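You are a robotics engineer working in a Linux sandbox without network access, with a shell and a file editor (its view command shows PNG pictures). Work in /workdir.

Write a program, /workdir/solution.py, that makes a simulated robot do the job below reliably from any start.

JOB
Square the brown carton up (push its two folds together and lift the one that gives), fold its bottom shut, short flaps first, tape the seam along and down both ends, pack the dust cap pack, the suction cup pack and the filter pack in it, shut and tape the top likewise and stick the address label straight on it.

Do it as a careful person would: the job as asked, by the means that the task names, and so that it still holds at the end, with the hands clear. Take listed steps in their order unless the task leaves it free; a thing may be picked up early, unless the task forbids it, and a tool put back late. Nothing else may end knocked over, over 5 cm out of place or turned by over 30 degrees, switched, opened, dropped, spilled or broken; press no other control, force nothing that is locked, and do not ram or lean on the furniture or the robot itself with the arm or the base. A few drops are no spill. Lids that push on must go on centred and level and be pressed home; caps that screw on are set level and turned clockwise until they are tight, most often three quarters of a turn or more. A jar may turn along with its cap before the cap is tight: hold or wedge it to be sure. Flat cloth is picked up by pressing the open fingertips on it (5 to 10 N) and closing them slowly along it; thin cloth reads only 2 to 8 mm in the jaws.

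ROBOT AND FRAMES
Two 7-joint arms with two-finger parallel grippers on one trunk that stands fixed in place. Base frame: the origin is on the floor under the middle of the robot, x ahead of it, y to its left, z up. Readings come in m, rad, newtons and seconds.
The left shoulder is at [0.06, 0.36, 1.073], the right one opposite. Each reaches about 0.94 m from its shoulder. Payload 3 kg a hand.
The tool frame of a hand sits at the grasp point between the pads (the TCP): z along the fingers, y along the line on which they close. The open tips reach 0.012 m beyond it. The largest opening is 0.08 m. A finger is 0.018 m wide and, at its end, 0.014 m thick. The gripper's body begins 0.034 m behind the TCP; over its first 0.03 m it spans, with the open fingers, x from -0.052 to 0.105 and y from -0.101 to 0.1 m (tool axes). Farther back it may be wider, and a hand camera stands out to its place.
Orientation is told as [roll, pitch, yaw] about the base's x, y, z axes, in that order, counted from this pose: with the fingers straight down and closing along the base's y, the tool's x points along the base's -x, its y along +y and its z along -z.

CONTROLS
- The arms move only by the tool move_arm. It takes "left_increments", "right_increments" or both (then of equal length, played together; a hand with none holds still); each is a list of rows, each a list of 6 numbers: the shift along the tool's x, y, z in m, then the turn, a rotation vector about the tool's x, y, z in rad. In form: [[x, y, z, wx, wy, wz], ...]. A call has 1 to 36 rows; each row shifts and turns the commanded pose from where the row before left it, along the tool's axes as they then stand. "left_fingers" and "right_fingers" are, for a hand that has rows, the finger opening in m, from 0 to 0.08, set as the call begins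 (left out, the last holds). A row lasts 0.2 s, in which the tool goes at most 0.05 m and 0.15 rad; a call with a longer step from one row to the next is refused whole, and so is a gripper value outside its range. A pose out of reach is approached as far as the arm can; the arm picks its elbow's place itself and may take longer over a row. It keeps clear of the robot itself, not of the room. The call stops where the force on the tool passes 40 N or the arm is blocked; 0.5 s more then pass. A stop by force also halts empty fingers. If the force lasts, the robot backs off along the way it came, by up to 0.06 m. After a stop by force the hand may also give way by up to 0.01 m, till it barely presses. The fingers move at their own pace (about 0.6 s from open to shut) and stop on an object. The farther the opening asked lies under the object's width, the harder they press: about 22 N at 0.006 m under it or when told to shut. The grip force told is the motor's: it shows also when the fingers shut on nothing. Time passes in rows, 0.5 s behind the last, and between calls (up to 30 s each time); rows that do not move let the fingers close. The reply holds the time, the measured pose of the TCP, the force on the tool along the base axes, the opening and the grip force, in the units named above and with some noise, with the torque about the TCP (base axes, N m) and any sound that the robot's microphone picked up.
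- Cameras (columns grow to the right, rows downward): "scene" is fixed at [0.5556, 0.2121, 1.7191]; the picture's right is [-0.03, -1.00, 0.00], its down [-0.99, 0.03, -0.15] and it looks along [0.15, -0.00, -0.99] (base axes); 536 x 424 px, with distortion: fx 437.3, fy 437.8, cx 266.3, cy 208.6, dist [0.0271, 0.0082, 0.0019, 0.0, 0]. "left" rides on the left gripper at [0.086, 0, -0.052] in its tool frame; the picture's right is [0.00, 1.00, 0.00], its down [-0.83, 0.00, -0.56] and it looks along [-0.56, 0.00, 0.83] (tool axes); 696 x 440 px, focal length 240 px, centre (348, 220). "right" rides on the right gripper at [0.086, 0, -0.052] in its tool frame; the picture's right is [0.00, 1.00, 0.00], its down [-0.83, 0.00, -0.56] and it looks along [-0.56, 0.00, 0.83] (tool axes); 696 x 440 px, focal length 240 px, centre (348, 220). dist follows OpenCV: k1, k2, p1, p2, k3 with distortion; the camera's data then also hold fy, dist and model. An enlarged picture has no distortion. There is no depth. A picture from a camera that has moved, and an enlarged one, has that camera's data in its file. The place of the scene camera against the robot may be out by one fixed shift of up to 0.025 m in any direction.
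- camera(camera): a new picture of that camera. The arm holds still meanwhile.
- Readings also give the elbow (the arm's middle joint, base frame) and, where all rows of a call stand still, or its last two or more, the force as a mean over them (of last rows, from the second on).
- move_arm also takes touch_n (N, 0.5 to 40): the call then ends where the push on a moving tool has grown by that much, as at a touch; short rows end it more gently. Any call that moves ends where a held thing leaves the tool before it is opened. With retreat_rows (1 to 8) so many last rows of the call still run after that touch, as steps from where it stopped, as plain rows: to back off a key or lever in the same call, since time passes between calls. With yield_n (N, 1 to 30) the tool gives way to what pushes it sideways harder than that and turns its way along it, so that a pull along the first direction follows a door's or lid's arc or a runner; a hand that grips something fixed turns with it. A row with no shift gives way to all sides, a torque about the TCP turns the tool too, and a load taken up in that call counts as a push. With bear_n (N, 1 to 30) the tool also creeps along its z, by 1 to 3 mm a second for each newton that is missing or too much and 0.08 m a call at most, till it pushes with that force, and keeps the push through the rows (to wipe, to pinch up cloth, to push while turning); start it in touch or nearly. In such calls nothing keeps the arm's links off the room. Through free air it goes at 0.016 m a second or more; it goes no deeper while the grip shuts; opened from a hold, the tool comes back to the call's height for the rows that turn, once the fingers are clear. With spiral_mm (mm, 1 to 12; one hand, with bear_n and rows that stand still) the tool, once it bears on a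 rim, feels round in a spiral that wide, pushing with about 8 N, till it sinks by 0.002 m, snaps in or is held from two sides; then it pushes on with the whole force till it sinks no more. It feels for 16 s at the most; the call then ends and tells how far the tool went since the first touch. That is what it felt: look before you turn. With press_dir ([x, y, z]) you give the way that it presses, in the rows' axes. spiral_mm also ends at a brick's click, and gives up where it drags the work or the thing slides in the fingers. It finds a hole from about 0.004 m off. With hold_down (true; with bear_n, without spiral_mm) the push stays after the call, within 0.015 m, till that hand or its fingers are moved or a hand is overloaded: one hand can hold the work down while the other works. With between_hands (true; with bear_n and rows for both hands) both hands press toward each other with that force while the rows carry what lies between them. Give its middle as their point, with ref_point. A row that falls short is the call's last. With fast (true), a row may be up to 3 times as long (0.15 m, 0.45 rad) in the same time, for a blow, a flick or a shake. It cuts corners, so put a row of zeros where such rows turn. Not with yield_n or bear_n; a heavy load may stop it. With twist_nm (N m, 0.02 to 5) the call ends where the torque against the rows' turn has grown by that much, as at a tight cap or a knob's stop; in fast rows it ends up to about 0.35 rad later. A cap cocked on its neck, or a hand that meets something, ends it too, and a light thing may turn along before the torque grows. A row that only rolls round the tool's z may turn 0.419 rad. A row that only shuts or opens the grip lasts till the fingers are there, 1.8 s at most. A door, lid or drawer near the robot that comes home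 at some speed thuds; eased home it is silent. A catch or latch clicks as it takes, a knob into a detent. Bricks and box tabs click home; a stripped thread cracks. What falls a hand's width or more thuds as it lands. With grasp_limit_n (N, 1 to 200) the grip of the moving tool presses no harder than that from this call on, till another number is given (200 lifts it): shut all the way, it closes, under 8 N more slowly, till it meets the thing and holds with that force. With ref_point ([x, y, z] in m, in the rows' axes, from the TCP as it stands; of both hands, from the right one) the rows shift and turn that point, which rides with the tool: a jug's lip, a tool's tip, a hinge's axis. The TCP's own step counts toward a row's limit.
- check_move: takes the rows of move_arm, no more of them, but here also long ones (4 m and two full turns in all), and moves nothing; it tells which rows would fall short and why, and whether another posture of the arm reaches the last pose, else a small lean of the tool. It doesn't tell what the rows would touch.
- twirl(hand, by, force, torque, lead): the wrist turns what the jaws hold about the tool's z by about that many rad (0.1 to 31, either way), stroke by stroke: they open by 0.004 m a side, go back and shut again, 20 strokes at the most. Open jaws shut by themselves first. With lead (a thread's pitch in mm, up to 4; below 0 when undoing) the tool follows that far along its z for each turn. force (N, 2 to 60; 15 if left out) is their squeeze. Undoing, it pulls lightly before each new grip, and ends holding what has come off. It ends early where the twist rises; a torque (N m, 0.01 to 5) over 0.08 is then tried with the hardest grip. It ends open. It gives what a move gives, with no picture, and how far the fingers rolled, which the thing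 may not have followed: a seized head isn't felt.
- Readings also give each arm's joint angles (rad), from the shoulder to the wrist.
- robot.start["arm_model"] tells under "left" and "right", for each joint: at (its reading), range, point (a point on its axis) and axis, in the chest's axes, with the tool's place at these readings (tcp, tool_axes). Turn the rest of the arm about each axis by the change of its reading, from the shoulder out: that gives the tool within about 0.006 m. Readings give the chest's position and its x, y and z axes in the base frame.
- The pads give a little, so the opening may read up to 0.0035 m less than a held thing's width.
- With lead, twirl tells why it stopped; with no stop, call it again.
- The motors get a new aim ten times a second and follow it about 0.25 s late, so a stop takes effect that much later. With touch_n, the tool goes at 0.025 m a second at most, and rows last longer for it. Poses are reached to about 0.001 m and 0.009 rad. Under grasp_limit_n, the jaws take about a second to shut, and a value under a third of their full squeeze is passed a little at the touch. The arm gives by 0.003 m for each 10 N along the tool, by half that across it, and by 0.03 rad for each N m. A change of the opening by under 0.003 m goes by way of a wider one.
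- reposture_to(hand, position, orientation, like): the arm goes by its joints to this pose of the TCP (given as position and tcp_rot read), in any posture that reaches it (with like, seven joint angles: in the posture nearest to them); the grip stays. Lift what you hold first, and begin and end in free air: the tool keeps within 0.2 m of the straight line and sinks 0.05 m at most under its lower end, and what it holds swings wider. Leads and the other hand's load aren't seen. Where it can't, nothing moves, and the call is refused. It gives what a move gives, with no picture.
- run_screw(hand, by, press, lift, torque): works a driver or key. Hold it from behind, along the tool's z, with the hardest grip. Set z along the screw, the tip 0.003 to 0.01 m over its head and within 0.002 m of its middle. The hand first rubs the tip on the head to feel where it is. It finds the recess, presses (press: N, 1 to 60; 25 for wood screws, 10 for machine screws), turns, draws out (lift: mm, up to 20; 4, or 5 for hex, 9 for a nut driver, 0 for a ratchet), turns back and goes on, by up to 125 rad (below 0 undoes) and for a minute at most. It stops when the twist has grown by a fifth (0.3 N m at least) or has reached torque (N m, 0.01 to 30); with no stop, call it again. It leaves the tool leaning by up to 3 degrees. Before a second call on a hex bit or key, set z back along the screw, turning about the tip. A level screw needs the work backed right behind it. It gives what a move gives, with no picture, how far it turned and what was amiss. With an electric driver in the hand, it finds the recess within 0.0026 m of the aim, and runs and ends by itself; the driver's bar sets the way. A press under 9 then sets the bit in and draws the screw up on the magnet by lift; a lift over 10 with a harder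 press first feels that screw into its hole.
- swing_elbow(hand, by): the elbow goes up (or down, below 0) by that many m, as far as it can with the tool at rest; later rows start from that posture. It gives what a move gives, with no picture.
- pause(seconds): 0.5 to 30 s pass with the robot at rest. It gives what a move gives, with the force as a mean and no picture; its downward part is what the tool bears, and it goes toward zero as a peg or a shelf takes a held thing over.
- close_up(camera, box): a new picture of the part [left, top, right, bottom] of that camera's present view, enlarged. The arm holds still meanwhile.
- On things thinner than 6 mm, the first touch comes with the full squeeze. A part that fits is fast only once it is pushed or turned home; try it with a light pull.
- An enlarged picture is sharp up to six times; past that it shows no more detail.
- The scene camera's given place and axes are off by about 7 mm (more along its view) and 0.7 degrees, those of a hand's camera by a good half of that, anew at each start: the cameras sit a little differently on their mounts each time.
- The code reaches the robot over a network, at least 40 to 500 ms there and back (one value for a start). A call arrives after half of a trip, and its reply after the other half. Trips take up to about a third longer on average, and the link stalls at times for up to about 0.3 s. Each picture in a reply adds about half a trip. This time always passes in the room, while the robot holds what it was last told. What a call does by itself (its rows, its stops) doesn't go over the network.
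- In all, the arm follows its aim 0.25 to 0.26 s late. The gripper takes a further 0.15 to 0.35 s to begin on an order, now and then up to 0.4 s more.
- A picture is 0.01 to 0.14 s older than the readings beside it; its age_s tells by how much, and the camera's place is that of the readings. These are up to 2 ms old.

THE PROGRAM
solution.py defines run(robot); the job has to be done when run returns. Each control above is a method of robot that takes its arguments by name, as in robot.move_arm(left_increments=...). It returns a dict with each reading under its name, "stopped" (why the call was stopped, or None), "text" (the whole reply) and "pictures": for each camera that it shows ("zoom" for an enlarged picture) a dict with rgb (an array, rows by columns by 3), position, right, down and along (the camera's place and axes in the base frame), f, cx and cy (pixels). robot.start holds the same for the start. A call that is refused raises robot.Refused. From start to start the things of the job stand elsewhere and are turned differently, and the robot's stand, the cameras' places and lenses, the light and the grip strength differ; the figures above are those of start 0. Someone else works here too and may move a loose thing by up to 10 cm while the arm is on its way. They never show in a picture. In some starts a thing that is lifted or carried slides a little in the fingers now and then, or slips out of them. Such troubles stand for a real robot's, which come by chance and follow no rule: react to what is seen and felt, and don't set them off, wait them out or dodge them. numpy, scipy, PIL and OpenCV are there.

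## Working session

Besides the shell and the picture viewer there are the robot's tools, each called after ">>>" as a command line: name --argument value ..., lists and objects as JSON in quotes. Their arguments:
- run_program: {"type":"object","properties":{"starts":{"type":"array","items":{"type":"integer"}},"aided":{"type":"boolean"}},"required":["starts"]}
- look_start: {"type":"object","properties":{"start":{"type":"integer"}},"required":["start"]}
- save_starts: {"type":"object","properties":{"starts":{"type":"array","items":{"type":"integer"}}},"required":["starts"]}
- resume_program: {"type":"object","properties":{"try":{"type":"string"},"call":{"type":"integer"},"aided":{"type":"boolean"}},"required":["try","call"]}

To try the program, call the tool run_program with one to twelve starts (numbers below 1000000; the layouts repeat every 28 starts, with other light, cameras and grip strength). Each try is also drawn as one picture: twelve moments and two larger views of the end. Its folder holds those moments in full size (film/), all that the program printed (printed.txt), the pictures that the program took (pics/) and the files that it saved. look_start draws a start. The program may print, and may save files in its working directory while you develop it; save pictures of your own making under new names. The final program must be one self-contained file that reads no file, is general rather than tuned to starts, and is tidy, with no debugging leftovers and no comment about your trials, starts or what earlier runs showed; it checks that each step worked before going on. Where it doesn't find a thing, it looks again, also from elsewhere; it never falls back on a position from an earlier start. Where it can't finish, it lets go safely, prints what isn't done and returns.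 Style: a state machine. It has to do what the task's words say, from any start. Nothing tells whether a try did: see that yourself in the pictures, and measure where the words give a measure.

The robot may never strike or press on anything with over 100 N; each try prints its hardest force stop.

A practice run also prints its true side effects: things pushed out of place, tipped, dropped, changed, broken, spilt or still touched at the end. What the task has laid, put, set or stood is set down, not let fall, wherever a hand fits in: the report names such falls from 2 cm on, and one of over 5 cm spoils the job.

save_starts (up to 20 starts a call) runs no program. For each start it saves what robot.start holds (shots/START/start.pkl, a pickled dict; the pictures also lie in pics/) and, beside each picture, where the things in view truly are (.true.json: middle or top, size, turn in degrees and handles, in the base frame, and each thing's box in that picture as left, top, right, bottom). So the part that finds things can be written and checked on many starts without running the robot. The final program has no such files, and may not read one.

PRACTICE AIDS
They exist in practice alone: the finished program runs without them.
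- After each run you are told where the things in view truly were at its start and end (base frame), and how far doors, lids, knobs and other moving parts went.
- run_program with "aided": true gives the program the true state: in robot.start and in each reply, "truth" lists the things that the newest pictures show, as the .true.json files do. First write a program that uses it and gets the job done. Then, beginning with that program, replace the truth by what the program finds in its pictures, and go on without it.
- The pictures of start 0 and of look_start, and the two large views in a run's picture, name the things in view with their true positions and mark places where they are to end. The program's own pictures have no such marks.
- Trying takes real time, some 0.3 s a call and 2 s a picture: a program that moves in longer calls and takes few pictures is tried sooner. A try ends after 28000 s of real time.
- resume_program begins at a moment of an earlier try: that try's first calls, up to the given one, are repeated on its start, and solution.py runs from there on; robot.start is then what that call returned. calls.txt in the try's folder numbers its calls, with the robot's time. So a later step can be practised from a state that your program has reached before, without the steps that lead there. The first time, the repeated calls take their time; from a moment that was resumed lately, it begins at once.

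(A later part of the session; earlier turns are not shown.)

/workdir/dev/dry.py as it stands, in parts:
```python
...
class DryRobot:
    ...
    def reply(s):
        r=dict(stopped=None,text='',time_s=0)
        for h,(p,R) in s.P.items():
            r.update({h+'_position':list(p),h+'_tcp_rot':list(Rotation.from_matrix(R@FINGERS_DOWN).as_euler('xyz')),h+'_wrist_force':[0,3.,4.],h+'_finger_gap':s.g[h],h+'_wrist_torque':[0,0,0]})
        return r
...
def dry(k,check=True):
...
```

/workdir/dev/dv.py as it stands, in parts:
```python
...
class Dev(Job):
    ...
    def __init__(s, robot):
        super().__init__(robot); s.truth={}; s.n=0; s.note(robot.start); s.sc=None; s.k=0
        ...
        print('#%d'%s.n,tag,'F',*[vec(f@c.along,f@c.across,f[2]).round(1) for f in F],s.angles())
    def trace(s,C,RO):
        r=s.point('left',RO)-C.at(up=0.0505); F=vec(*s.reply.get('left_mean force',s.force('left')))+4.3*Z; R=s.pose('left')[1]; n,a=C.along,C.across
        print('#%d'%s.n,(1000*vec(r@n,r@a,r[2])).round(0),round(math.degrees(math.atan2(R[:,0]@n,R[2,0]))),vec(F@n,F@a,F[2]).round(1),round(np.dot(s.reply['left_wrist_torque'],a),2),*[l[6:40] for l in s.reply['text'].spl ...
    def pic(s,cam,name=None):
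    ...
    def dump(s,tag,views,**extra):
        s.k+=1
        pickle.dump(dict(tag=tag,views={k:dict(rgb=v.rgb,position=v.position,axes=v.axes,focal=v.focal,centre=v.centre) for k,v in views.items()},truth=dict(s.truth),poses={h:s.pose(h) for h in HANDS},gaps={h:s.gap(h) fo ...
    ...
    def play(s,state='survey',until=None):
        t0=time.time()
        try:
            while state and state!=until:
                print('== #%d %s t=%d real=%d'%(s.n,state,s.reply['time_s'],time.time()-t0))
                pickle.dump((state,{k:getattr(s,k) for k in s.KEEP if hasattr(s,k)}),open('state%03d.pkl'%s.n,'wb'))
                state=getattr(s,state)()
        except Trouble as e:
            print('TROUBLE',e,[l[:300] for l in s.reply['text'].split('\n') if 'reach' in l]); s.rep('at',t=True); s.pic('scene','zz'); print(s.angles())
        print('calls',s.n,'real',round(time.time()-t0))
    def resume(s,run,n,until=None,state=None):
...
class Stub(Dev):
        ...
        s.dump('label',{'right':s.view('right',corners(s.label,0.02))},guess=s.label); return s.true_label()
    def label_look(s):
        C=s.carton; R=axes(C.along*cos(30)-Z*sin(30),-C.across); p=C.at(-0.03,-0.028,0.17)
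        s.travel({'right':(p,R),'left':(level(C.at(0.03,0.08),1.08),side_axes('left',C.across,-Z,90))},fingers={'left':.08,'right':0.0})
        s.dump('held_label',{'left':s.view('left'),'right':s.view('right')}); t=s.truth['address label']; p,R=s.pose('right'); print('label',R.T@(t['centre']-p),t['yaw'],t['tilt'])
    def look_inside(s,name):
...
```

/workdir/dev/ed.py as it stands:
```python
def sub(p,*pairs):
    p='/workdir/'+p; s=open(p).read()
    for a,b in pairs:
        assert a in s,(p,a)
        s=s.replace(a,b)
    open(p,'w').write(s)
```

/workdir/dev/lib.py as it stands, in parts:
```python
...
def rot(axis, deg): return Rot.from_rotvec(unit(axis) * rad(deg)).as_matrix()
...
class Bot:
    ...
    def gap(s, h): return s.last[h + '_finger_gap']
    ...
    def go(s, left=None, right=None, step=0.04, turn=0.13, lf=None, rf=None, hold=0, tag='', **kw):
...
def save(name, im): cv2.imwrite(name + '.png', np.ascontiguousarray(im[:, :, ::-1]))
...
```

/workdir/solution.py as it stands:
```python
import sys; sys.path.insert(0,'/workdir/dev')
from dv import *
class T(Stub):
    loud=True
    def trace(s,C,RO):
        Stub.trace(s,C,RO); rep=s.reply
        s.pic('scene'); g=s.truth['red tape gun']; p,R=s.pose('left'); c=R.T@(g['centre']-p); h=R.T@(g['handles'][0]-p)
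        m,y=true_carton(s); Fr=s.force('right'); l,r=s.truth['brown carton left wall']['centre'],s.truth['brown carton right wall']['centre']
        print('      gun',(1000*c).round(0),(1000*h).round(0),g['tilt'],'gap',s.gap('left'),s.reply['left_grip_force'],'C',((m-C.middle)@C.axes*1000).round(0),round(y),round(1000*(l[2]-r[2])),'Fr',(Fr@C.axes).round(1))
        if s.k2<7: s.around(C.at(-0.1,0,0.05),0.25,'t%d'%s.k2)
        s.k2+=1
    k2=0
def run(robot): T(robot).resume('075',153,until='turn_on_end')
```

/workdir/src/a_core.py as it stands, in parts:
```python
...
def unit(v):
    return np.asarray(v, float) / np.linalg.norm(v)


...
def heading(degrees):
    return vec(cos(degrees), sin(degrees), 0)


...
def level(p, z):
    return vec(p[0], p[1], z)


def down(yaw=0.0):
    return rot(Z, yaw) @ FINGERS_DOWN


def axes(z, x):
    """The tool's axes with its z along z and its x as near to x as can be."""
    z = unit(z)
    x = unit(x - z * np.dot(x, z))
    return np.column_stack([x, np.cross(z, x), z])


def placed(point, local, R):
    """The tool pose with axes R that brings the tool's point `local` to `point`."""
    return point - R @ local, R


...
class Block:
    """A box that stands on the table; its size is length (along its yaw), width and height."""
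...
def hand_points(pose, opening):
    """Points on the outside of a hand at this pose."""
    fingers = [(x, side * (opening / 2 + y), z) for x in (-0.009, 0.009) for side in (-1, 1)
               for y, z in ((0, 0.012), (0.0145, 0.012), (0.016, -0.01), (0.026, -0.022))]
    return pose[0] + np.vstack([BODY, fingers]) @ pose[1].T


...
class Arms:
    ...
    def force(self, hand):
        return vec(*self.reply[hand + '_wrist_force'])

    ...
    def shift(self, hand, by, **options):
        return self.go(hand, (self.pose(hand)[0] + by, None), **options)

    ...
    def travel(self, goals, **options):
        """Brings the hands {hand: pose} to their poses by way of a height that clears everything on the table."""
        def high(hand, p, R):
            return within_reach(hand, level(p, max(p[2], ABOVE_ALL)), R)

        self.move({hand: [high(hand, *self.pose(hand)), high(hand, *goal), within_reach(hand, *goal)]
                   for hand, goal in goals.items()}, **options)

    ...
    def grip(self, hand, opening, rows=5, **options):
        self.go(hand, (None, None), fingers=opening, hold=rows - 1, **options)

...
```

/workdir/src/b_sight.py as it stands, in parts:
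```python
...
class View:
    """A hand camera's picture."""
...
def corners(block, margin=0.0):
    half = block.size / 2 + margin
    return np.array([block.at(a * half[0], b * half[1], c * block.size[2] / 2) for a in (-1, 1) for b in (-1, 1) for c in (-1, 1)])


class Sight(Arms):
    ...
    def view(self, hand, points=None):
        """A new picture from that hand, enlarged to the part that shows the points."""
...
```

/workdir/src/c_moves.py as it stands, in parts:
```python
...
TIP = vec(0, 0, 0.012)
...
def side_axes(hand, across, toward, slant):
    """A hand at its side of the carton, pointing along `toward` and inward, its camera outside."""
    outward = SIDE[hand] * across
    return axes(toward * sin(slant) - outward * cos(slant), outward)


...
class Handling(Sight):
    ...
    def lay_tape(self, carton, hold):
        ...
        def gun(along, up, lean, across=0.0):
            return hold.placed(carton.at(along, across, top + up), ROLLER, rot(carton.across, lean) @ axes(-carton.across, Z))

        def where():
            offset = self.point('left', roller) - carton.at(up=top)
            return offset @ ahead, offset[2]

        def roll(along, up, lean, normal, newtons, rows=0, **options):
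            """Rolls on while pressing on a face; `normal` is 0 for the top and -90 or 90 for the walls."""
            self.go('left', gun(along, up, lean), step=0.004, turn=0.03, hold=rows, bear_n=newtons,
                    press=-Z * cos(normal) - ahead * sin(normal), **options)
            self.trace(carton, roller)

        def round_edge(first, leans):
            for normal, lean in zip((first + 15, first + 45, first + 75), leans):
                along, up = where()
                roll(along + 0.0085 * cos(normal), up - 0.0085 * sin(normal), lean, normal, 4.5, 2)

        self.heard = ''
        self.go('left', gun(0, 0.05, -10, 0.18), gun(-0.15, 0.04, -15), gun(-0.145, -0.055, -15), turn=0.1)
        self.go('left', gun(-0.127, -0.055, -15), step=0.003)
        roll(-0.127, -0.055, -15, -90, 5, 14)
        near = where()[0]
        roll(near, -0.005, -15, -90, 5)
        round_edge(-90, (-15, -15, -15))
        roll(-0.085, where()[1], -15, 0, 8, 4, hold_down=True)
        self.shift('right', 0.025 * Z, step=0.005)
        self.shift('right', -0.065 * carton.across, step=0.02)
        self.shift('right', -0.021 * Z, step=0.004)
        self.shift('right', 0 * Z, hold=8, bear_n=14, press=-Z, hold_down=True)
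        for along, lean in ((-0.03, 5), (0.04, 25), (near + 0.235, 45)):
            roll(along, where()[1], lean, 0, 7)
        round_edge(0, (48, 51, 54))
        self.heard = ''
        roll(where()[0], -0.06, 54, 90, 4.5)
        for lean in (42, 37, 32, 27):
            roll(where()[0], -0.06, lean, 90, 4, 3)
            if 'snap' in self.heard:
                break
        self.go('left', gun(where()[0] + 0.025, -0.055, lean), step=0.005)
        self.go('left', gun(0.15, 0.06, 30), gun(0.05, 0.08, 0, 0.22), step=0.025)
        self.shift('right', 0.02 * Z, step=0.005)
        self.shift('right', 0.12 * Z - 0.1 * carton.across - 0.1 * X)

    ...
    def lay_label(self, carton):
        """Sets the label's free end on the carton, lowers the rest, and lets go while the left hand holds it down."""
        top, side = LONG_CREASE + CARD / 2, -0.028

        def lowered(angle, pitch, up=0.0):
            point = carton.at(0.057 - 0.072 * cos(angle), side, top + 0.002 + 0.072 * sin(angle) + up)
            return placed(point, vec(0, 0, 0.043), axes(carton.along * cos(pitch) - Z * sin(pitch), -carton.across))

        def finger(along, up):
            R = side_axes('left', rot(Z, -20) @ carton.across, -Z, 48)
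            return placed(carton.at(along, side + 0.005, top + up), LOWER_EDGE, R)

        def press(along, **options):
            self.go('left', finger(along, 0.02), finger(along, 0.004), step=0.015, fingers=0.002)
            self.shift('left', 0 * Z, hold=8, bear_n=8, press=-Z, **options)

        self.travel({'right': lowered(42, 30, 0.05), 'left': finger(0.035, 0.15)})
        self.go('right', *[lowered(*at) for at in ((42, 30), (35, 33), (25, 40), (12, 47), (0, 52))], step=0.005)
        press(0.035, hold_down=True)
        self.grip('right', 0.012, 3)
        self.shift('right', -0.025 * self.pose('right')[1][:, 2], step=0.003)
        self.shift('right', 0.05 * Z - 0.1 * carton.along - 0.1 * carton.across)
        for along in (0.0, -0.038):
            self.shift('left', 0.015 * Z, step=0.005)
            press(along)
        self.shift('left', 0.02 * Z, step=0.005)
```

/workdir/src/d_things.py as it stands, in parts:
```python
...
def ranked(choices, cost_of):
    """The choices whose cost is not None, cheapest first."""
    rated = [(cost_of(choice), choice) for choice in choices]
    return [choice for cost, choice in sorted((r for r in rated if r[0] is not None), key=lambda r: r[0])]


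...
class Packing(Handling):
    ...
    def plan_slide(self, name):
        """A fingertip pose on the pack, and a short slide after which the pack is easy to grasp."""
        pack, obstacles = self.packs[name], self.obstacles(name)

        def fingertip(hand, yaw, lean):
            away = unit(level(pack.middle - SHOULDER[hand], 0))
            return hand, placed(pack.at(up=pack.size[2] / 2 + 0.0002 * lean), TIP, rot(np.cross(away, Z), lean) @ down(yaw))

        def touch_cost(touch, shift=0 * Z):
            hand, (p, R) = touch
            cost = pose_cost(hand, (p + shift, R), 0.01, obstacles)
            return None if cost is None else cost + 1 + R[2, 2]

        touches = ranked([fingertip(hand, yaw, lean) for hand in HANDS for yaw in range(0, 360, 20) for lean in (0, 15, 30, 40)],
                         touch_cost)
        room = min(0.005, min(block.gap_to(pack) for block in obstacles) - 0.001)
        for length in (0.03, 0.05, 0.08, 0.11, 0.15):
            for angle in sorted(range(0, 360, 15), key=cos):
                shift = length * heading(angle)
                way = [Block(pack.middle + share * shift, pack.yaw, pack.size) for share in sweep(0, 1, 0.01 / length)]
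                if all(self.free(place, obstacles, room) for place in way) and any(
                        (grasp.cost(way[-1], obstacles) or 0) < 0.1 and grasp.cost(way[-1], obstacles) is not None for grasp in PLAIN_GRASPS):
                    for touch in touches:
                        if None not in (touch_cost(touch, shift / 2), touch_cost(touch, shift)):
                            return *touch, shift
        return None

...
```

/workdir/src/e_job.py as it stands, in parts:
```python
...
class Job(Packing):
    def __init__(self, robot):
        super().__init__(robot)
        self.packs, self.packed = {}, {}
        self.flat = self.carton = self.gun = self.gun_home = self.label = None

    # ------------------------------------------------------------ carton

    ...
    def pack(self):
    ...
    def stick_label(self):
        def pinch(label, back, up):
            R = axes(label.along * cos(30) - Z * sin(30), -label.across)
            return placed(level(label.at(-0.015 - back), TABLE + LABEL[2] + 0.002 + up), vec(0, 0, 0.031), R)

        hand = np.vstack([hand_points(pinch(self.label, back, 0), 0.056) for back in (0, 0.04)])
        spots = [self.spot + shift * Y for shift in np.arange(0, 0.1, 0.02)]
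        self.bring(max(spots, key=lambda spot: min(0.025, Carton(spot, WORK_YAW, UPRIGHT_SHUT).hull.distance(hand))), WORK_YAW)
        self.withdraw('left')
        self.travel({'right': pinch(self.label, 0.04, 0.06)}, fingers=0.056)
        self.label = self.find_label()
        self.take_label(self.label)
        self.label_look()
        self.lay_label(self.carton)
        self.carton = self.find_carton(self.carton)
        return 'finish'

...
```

View /workdir/view/a.png

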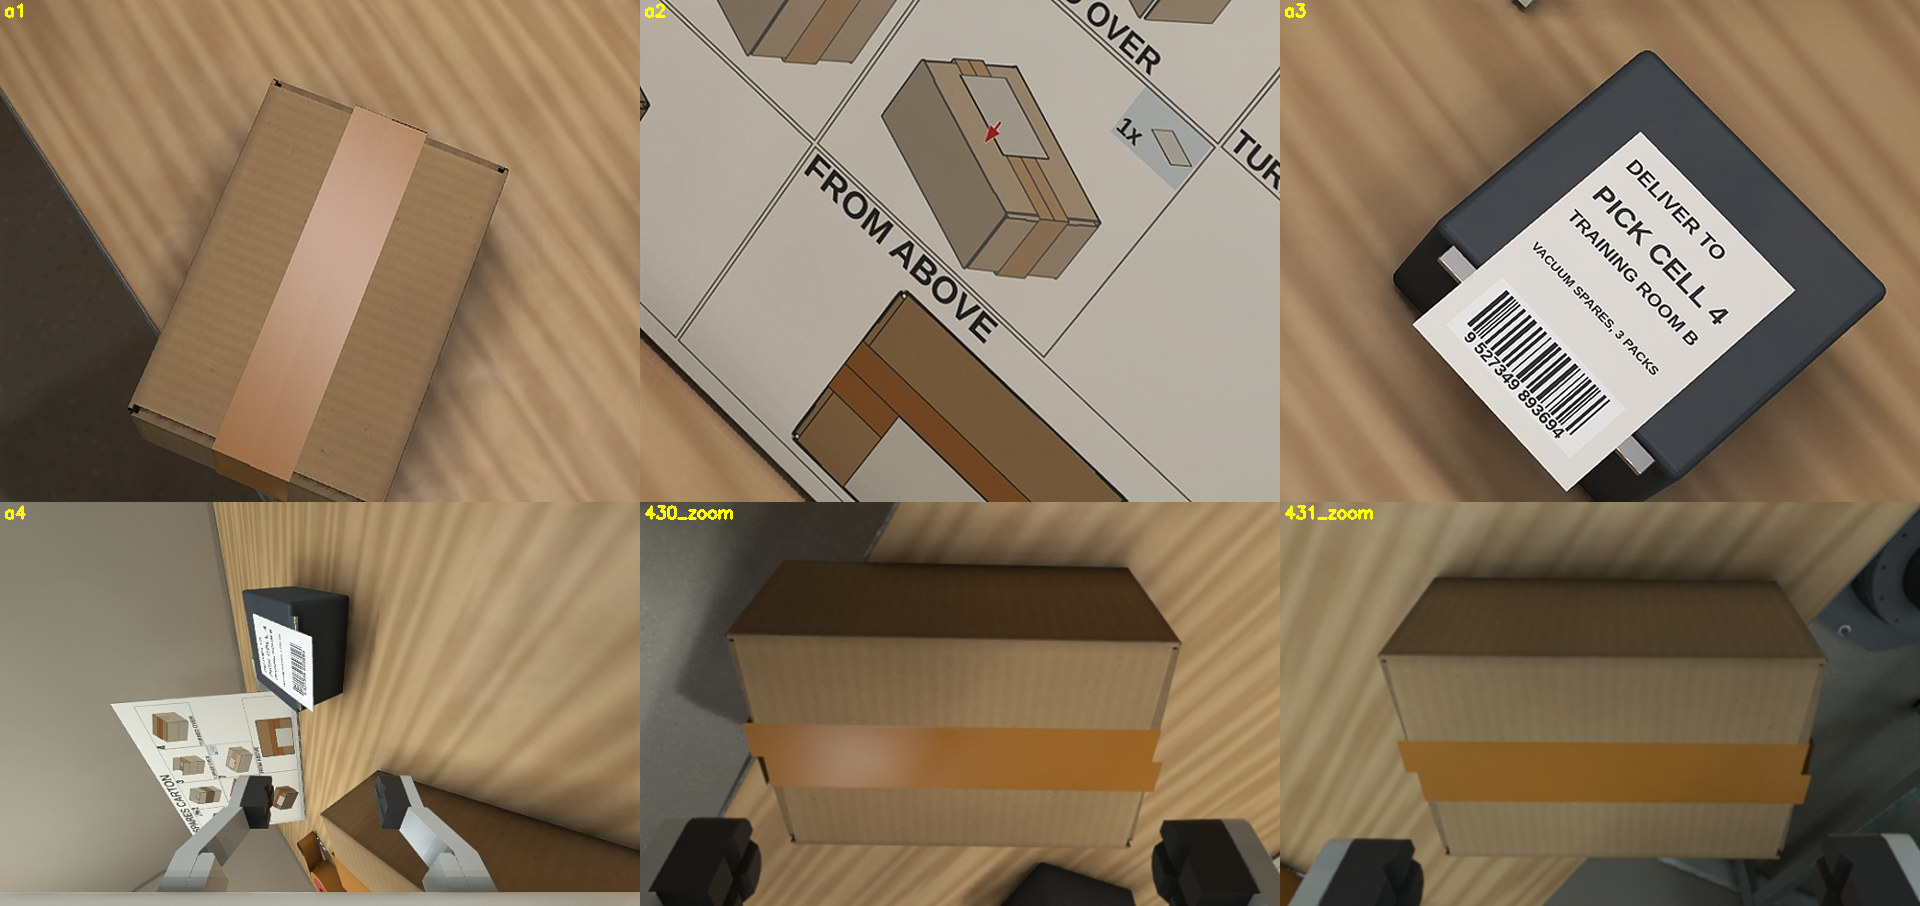

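```bash
cd /workdir; cat runs/070_start10/solution.py; cut -c1-200 runs/070_start10/printed.txt | tail; cat dev/dry.py | head -60
```

```text
import sys; sys.path.insert(0,'/workdir/dev')
from tp import *
@dev
def run(b):
    b.loud=True
    b.pic('scene'); C=true_carton(b); n=C.along; a=C.across
    top=0.0505; side=-0.028
    def rep(t,name=None,cam='left'):
        b.rep(t,HANDS); b.around(C.at(0,side,top+0.01),0.2,name,cam); g=b.truth['address label']; d=vec(*g['centre'])-C.at(up=top); print(vec(d@n,d@a,d[2]),g['yaw'],g['tilt'],g['foot_top_z'],b.gap('right'))
    def press(s,t,up): return placed(C.at(s,t,top+up),LOWER_EDGE,side_axes('left',rot(Z,-20)@a,-Z,48))
    b.grip('right',0.012,3); rep('open','a1')
    z=b.pose('right')[1][:,2]; b.shift('right',-0.025*z,step=0.003); rep('back','a2')
    b.shift('right',-0.1*n+0.05*Z-0.1*a); rep('away','a3')
    b.go('right',lib.look_pose(C.at(0,side,top),0.2,unit(a-0.35*Z+0.3*n),Z)); rep('look','a4','right')
    b.shift('left',0.02*Z,step=0.005); rep('off','a5','right')
    b.shift('left',0.002*Z-0.02*Z,step=0.005); b.shift('left',0*Z,hold=5,bear_n=6,press=-Z)
    b.shift('left',-0.08*n,step=0.005,bear_n=6,press=-Z); rep('rubbed','a6','right')
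    b.shift('left',0.02*Z,step=0.005); b.shift('left',0.08*Z+0.12*a); rep('off','a7','right'); b.around(C.at(0,side,top),0.2,'a8')
#2 open L[0.6623 0.1749 0.8641] F[-1.8 -1.7  8.6] R[0.6024 0.1279 0.8785] F[ 0.  -0.5  0.5]
[ 0.0066 -0.0279  0.0165] -56.0 14 [0.84, 0.875] 0.0123
#4 back L[0.6623 0.175  0.8641] F[-1.1 -1.9  8.1] R[0.5891 0.1179 0.8978] F[-0.7 -0.2 -1.1]
[ 0.0007 -0.0276 -0.0005] -56.0 0 [0.84, 0.841] 0.0123
#6 away L[0.6622 0.175  0.864 ] F[ 0.4 -1.8  9.1] R[ 0.5636 -0.0193  0.9472] F[-0.5 -1.   0.3]
[ 0.0007 -0.0276 -0.0005] -56.0 0 [0.84, 0.841] 0.0123
TROUBLE stopped in row 1 (right hand): the arm was blocked; the commanded pose is now the measured one []
#9 at L[0.6624 0.1748 0.8642] F[-1.   0.5  0.6] T[0.17, 0.08, 0.11] g0.0 R[0.6691 0.0383 0.8405] F[0.5 0.8 0.8] T[-0.03, 0.02, 0.02] g0.0123
#9  bbf=89.9 btf=90.1 ftf=90.1 lbf=89.7 ltf=89.8 lw=90.1 rbf=89.7 rtf=89.8 b[0.578, 0.239, 0.79] b[0.664, 0.111, 0.79] l[0.528, 0.112, 0.79] r[0.714, 0.237, 0.79] 34.0 90
calls 10
from dv import *
from lays import layout
import warnings; warnings.simplefilter('ignore')
class DryRobot:
    class Refused(Exception): pass
    def __init__(s):
        s.P={'left':[vec(.45,.45,1.05),down(0)],'right':[vec(.5,-.2,1.05),down(0)]}; s.g={'left':.08,'right':.08}; s.log=[]; s.tag=''; s.start=s.reply(); s.n=0
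    def reply(s):
        r=dict(stopped=None,text='',time_s=0)
        for h,(p,R) in s.P.items():
            r.update({h+'_position':list(p),h+'_tcp_rot':list(Rotation.from_matrix(R@FINGERS_DOWN).as_euler('xyz')),h+'_wrist_force':[0,3.,4.],h+'_finger_gap':s.g[h],h+'_wrist_torque':[0,0,0]})
        return r
    def move_arm(s,**k):
        s.n+=1
        for h in HANDS:
            s.g[h]=k.get(h+'_fingers',s.g[h])
            if s.g[h]==0: s.g[h]=0.021 if 'tape' in s.tag else 0.05
            for row in k.get(h+'_increments',[]):
                assert np.linalg.norm(row[:3])<=.05 and np.linalg.norm(row[3:])<=.15,(s.tag,row)
                p,R=s.P[h]; s.P[h]=[p+R@row[:3],R@Rotation.from_rotvec(row[3:]).as_matrix()]; s.log.append((s.tag,h,*s.P[h],s.g[h]))
        return s.reply()
    def pause(s,**k): return s.reply()
class Dry(Job):
    def dbg(s,t): pass
    def rep(s,*a,**k): pass
    def drag(s,w):
        d=min(b.gap_to(f) for f in w for b in s.obstacles()[:-1])
        if d<.005: print('drag clear',round(d,3))
        super().drag(w)
    sq=trace=note_handle=label_look=look_inside=rep
    def look_round(s):
        L=s.L; s.flat=L['flat']; s.label=Block(*L['label'],LABEL); s.gun=L['gun'] or Block((.75,.62),0,GUN); s.packs=dict(L['packs']); s.table=Table(L['edge'],L['right'],1.)
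    def find_flat(s,g): return g
    def find_pack(s,n,h): return s.packs[n]
    def find_carton(s,guess,hands=HANDS):
        top=TABLE+guess.size[2]
        s.travel({h:(level(guess.hull.at(0,SIDE[h]*0.12),top+0.16),side_axes(h,guess.across,-Z,90)) for h in hands},fingers=0.08); return guess
    def find_gun(s): return s.gun
    def gun_hold(s): return Hold()
    def find_label(s): return s.label
def dry(k,check=True):
    r=DryRobot(); j=Dry(r); j.L=layout(k); state='survey'; out={}
    try:
        while state:
            assert r.n<900
            r.tag=state; n0=len(r.log); st=state; state=getattr(j,state)()
            if not check: continue
            obs=j.obstacles()[:-2]
            for tag,h,p,R,g in r.log[n0:]:
                o=out.setdefault((tag,h),[9,9]); o[0]=min(o[0],reach_left(h,(p,R)))
                if 'pack' not in tag and 'label' not in tag: o[1]=min([o[1]]+[b.distance(hand_points((p,R),g)) for b in obs])
    except Trouble as e: print('TROUBLE',state,e)
    print(k,'calls',r.n,*['%s/%s reach %.3f'%(t,h[0],v[0]) for (t,h),v in out.items() if -1<v[0]<0.0],*['%s/%s clear %.3f'%(t,h[0],v[1]) for (t,h),v in out.items() if v[1]<0.015],sep='; ')
    return r,j
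if __name__=='__main__':
    for k in map(int,sys.argv[1:]): t=time.time(); dry(k)
```

```bash
cd /workdir; cat > /tmp/e.py <<'E'
import sys; sys.path.insert(0,'/workdir/dev')
from ed import sub
sub('src/c_moves.py',
("""        self.go('left', gun(0, 0.05, -10, 0.18), gun(-0.15, 0.04, -15), gun(-0.145, -0.055, -15), turn=0.1)
        self.go('left', gun(-0.127, -0.055, -15), step=0.003)
        roll(-0.127, -0.055, -15, -90, 5, 14)
        near = where()[0]
        roll(near, -0.005, -15, -90, 5)
        round_edge(-90, (-15, -15, -15))
        roll(-0.085, where()[1], -15, 0, 8, 4, hold_down=True)
""","""        L, F, E, FAR = self.TP
        self.go('left', gun(0, 0.05, -10, 0.18), gun(-0.15, 0.04, -25), gun(-0.145, -0.052, L), turn=0.1)
        self.go('left', gun(-0.128, -0.052, L), step=0.003)
        roll(-0.128, -0.052, L, -90, F, 14)
        near = where()[0]
        roll(near, -0.005, L, -90, F)
        round_edge(-90, (L + 5, -28, -15))
        roll(-0.085, where()[1], -5, 0, 8, 4, hold_down=True)
"""),
("normal, 4.5, 2)","normal, E, 2)"),
("""((-0.03, 5), (0.04, 25), (near + 0.235, 45)):""","""((-0.03, 8), (0.04, 15), (near + 0.235, 32)):"""),
("""        round_edge(0, (48, 51, 54))
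        self.heard = ''
        roll(where()[0], -0.06, 54, 90, 4.5)
        for lean in (42, 37, 32, 27):
            roll(where()[0], -0.06, lean, 90, 4, 3)
""","""        round_edge(0, (42, 52, FAR))
        self.heard = ''
        roll(where()[0], -0.03, FAR, 90, F)
        roll(where()[0], -0.055, FAR, 90, F)
        for lean in (48, 42, 37, 32, 27):
            roll(where()[0], -0.055, lean, 90, 4, 3)
"""),
("""        self.travel({'right': lowered(42, 30, 0.05), 'left': finger(0.035, 0.15)})
        self.go('right', *[lowered""","""        aside, R = finger(0.035, 0.025)
        self.travel({'left': (aside + 0.12 * carton.across, R)}, fingers=0.002)
        self.go('right', lowered(42, 30, 0.03))
        self.go('right', *[lowered"""),
)
sub('src/d_things.py',
("""            away = unit(level(pack.middle - SHOULDER[hand], 0))
            return hand, placed(pack.at(up=pack.size[2] / 2 + 0.0002 * lean), TIP, rot(np.cross(away, Z), lean) @ down(yaw))
""","""            return hand, placed(pack.at(up=pack.size[2] / 2 + 0.0002 * abs(lean)), TIP, rot(heading(yaw + 90), lean) @ down(yaw))
"""),
("""        touches = ranked([fingertip(hand, yaw, lean) for hand in HANDS for yaw in range(0, 360, 20) for lean in (0, 15, 30, 40)],
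                         touch_cost)""","""        touches = ranked([fingertip(hand, yaw, lean) for hand in HANDS for yaw in range(0, 360, 20) for lean in range(-40, 41, 10)],
                         touch_cost)"""))
sub('src/e_job.py',("        self.label_look()\n","        self.label_look(self.carton)\n"),
("        self.gun = self.gun_home\n","        self.gun = self.gun_home\n        self.look_ends()\n"))
sub('dev/dv.py',
("""    def label_look(s):
        C=s.carton; R=axes(C.along*cos(30)-Z*sin(30),-C.across); p=C.at(-0.03,-0.028,0.17)
        s.travel({'right':(p,R),'left':(level(C.at(0.03,0.08),1.08),side_axes('left',C.across,-Z,90))},fingers={'left':.08,'right':0.0})
        s.dump('held_label',{'left':s.view('left'),'right':s.view('right')});""",
"""    def look_ends(s):
        C=s.carton; top=C.at(up=0.0505)[2]; V={}
        for k,way in (('near',-1),('far',1)):
            s.travel({'left':(level(C.at(way*0.14),top+0.06),down(C.yaw-90-way*90))},fingers=0.08)
            V[k]=s.view('left',corners(Block(C.at(way*0.08),C.yaw,(0.07,0.157,0.101)))+(top-TABLE-0.101)*Z); lib.save('end%03d'%s.n,V[k].rgb)
        s.dump('ends',V,guess=C)
    def label_look(s,C):
        R=axes(C.along*cos(30)-Z*sin(30),-C.across); p=C.at(-0.074,-0.028,0.172)
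        s.travel({'right':(p,R)})
        s.travel({'left':(C.at(0.07,-0.028,0.25),down(C.yaw-180))},fingers=.08)
        s.dump('held_label',{'left':s.view('left',p+np.array([(x,0,z) for x in (-.06,.06) for z in (-.01,.13)])@R.T),'right':s.view('right')}); s.shift('left',0.1*C.across);"""),
("""    def trace(s,C,RO):""","""    TP=(-45,6,5,60)
    def trace(s,C,RO):"""),
("round(np.dot(s.reply['left_wrist_torque'],a),2),","round(np.dot(s.reply['left_wrist_torque'],a),2),s.gap('left'),(s.force('right')@C.axes).round(0),"),
("        t0=time.time()\n","        t0=time.time(); out=sys.stdout; sys.stdout=open('log.txt','a',1)\n"),
("        print('calls',s.n,'real',round(time.time()-t0))","        except Exception:\n            import traceback; traceback.print_exc(file=sys.stdout)\n        print('calls',s.n,'real',round(time.time()-t0)); sys.stdout=out; print(state,s.n)"),
)
sub('dev/dry.py',("    sq=trace=note_handle=label_look=look_inside=rep","    sq=trace=note_handle=look_inside=rep; TP=Dev.TP; look_ends=Stub.look_ends; n=0\n    def view(s,*a): return View(dict(rgb=np.zeros((4,4,3),np.uint8),position=Z,right=X,down=Y,along=Z,f=1,cx=0,cy=0),0)\n    dump=rep; truth={'address label':dict(centre=Z,yaw=0,tilt=0)}; label_look=Stub.label_look"),
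("s.log.append((s.tag,h,*s.P[h],s.g[h]))\n","s.log.append((s.tag,h,*s.P[h],s.g[h])); tr[h].append(s.P[h])\n        if s.near is not None:\n            n=max(map(len,tr.values()))\n            for i in range(n):\n                a,b=[hand_points(tr[h][i] if tr[h] else s.P[h],s.g[h]) for h in HANDS]; d=np.linalg.norm(a[:,None]-b,axis=2).min()\n                if d<s.near.get(s.tag,(9,))[0]: s.near[s.tag]=(round(d,3),s.n)\n"),
("        s.n+=1\n","        s.n+=1; tr={h:[] for h in HANDS}\n"),
("    def __init__(s):\n","    def __init__(s):\n        s.near={}\n"),
("    return r,j","    print({k:v for k,v in r.near.items() if v[0]<.04}); return r,j"))
E
python3 /tmp/e.py; cd /tmp; PYTHONPATH=/workdir/dev python3 /workdir/dev/dry.py 0 5 18 | cut -c1-400
```

```text
Traceback (most recent call last):
  File "/workdir/dev/dry.py", line 1, in <module>
    from dv import *
  File "/workdir/dev/dv.py", line 3, in <module>
    for _f in sorted(glob.glob('/workdir/src/[a-y]_*.py')): exec(compile(open(_f).read(),_f,'exec'))
                                                            ~~~~^^^^^^^^^^^^^^^^^^^^^^^^^^^^^^^^^^^^
  File "/workdir/src/a_core.py", line 5, in <module>
    import cv2
ModuleNotFoundError: No module named 'cv2'
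```

```bash
cd /tmp; python3 /workdir/dev/dry.py 0 5 18 | cut -c1-400
```

```text
move dust cap pack left 0 0 0 [ 0.58  -0.175  0.76 ] 0
slide suction cup pack left [ 0.47  -0.171 -0.866] [-0.078  0.078  0.   ]
move suction cup pack left 0 0 0 [0.58  0.81  0.758] 0
label [-0.198  0.246 -0.501] 0 0
0; calls; 322
{'square_carton': (np.float64(0.023), 63), 'shut_bottom': (np.float64(0.005), 103), 'tape_bottom': (np.float64(0.009), 149), 'make_room': (np.float64(0.005), 184), 'shut_top': (np.float64(0.005), 247), 'tape_top': (np.float64(0.014), 294), 'stick_label': (np.float64(0.01), 309)}
move dust cap pack left 0 0 0 [ 0.63 -0.11  0.76] 0
move suction cup pack left 24 0 -0.02 [0.63  0.77  0.758] 90
move filter pack right 12 0 0 [ 0.75  -0.125  0.756] 0
move filter pack right 0 0 0 [ 0.63  -0.095  0.756] 0
label [-0.258  0.256 -0.519] 0 0
5; calls; 336; shut_bottom/l reach -0.002; align_carton/l clear -0.001; turn_upright/r clear 0.011; make_room/r clear 0.012
{'square_carton': (np.float64(0.023), 67), 'shut_bottom': (np.float64(0.005), 107), 'tape_bottom': (np.float64(0.009), 153), 'make_room': (np.float64(0.006), 188), 'shut_top': (np.float64(0.005), 261), 'tape_top': (np.float64(0.014), 308), 'stick_label': (np.float64(0.01), 323)}
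move dust cap pack left 0 0 0 [ 0.58 -0.07  0.76] 0
slide suction cup pack left [ 0.  0. -1.] [-0.08  0.    0.  ]
move suction cup pack left 0 0 0 [ 0.58  -0.16   0.758] 0
slide filter pack right [ 0.  0. -1.] [-0.008 -0.029  0.   ]
move filter pack right 0 0 0 [ 0.58  -0.055  0.756] 0
label [-0.198  0.246 -0.501] 0 0
18; calls; 339; turn_upright/r clear 0.011; make_room/r clear 0.012
{'square_carton': (np.float64(0.023), 63), 'shut_bottom': (np.float64(0.005), 103), 'tape_bottom': (np.float64(0.009), 149), 'make_room': (np.float64(0.005), 184), 'shut_top': (np.float64(0.005), 264), 'tape_top': (np.float64(0.014), 311), 'stick_label': (np.float64(0.01), 326)}
```

```bash
cd /workdir; cat > solution.py <<'E'
import sys; sys.path.insert(0,'/workdir/dev')
from dv import *
V={0:((-45,6,5,60),0),5:((-45,5,4.5,58),21),6:((-45,6,5,60),0),8:((-50,7,6,64),21),10:((-45,6,5,60),0),18:((-40,4.5,4.5,54),21),23:((-45,6,5,60),21),3:((-45,7,6,60),0)}
def run(robot):
    s=Stub(robot); s.TP,lim=V[int(os.getcwd().split('start')[-1])]
    if lim: s.grip('left',0.08,1,grasp_limit_n=lim)
    s.play()
E
```

```text
(no output)
```

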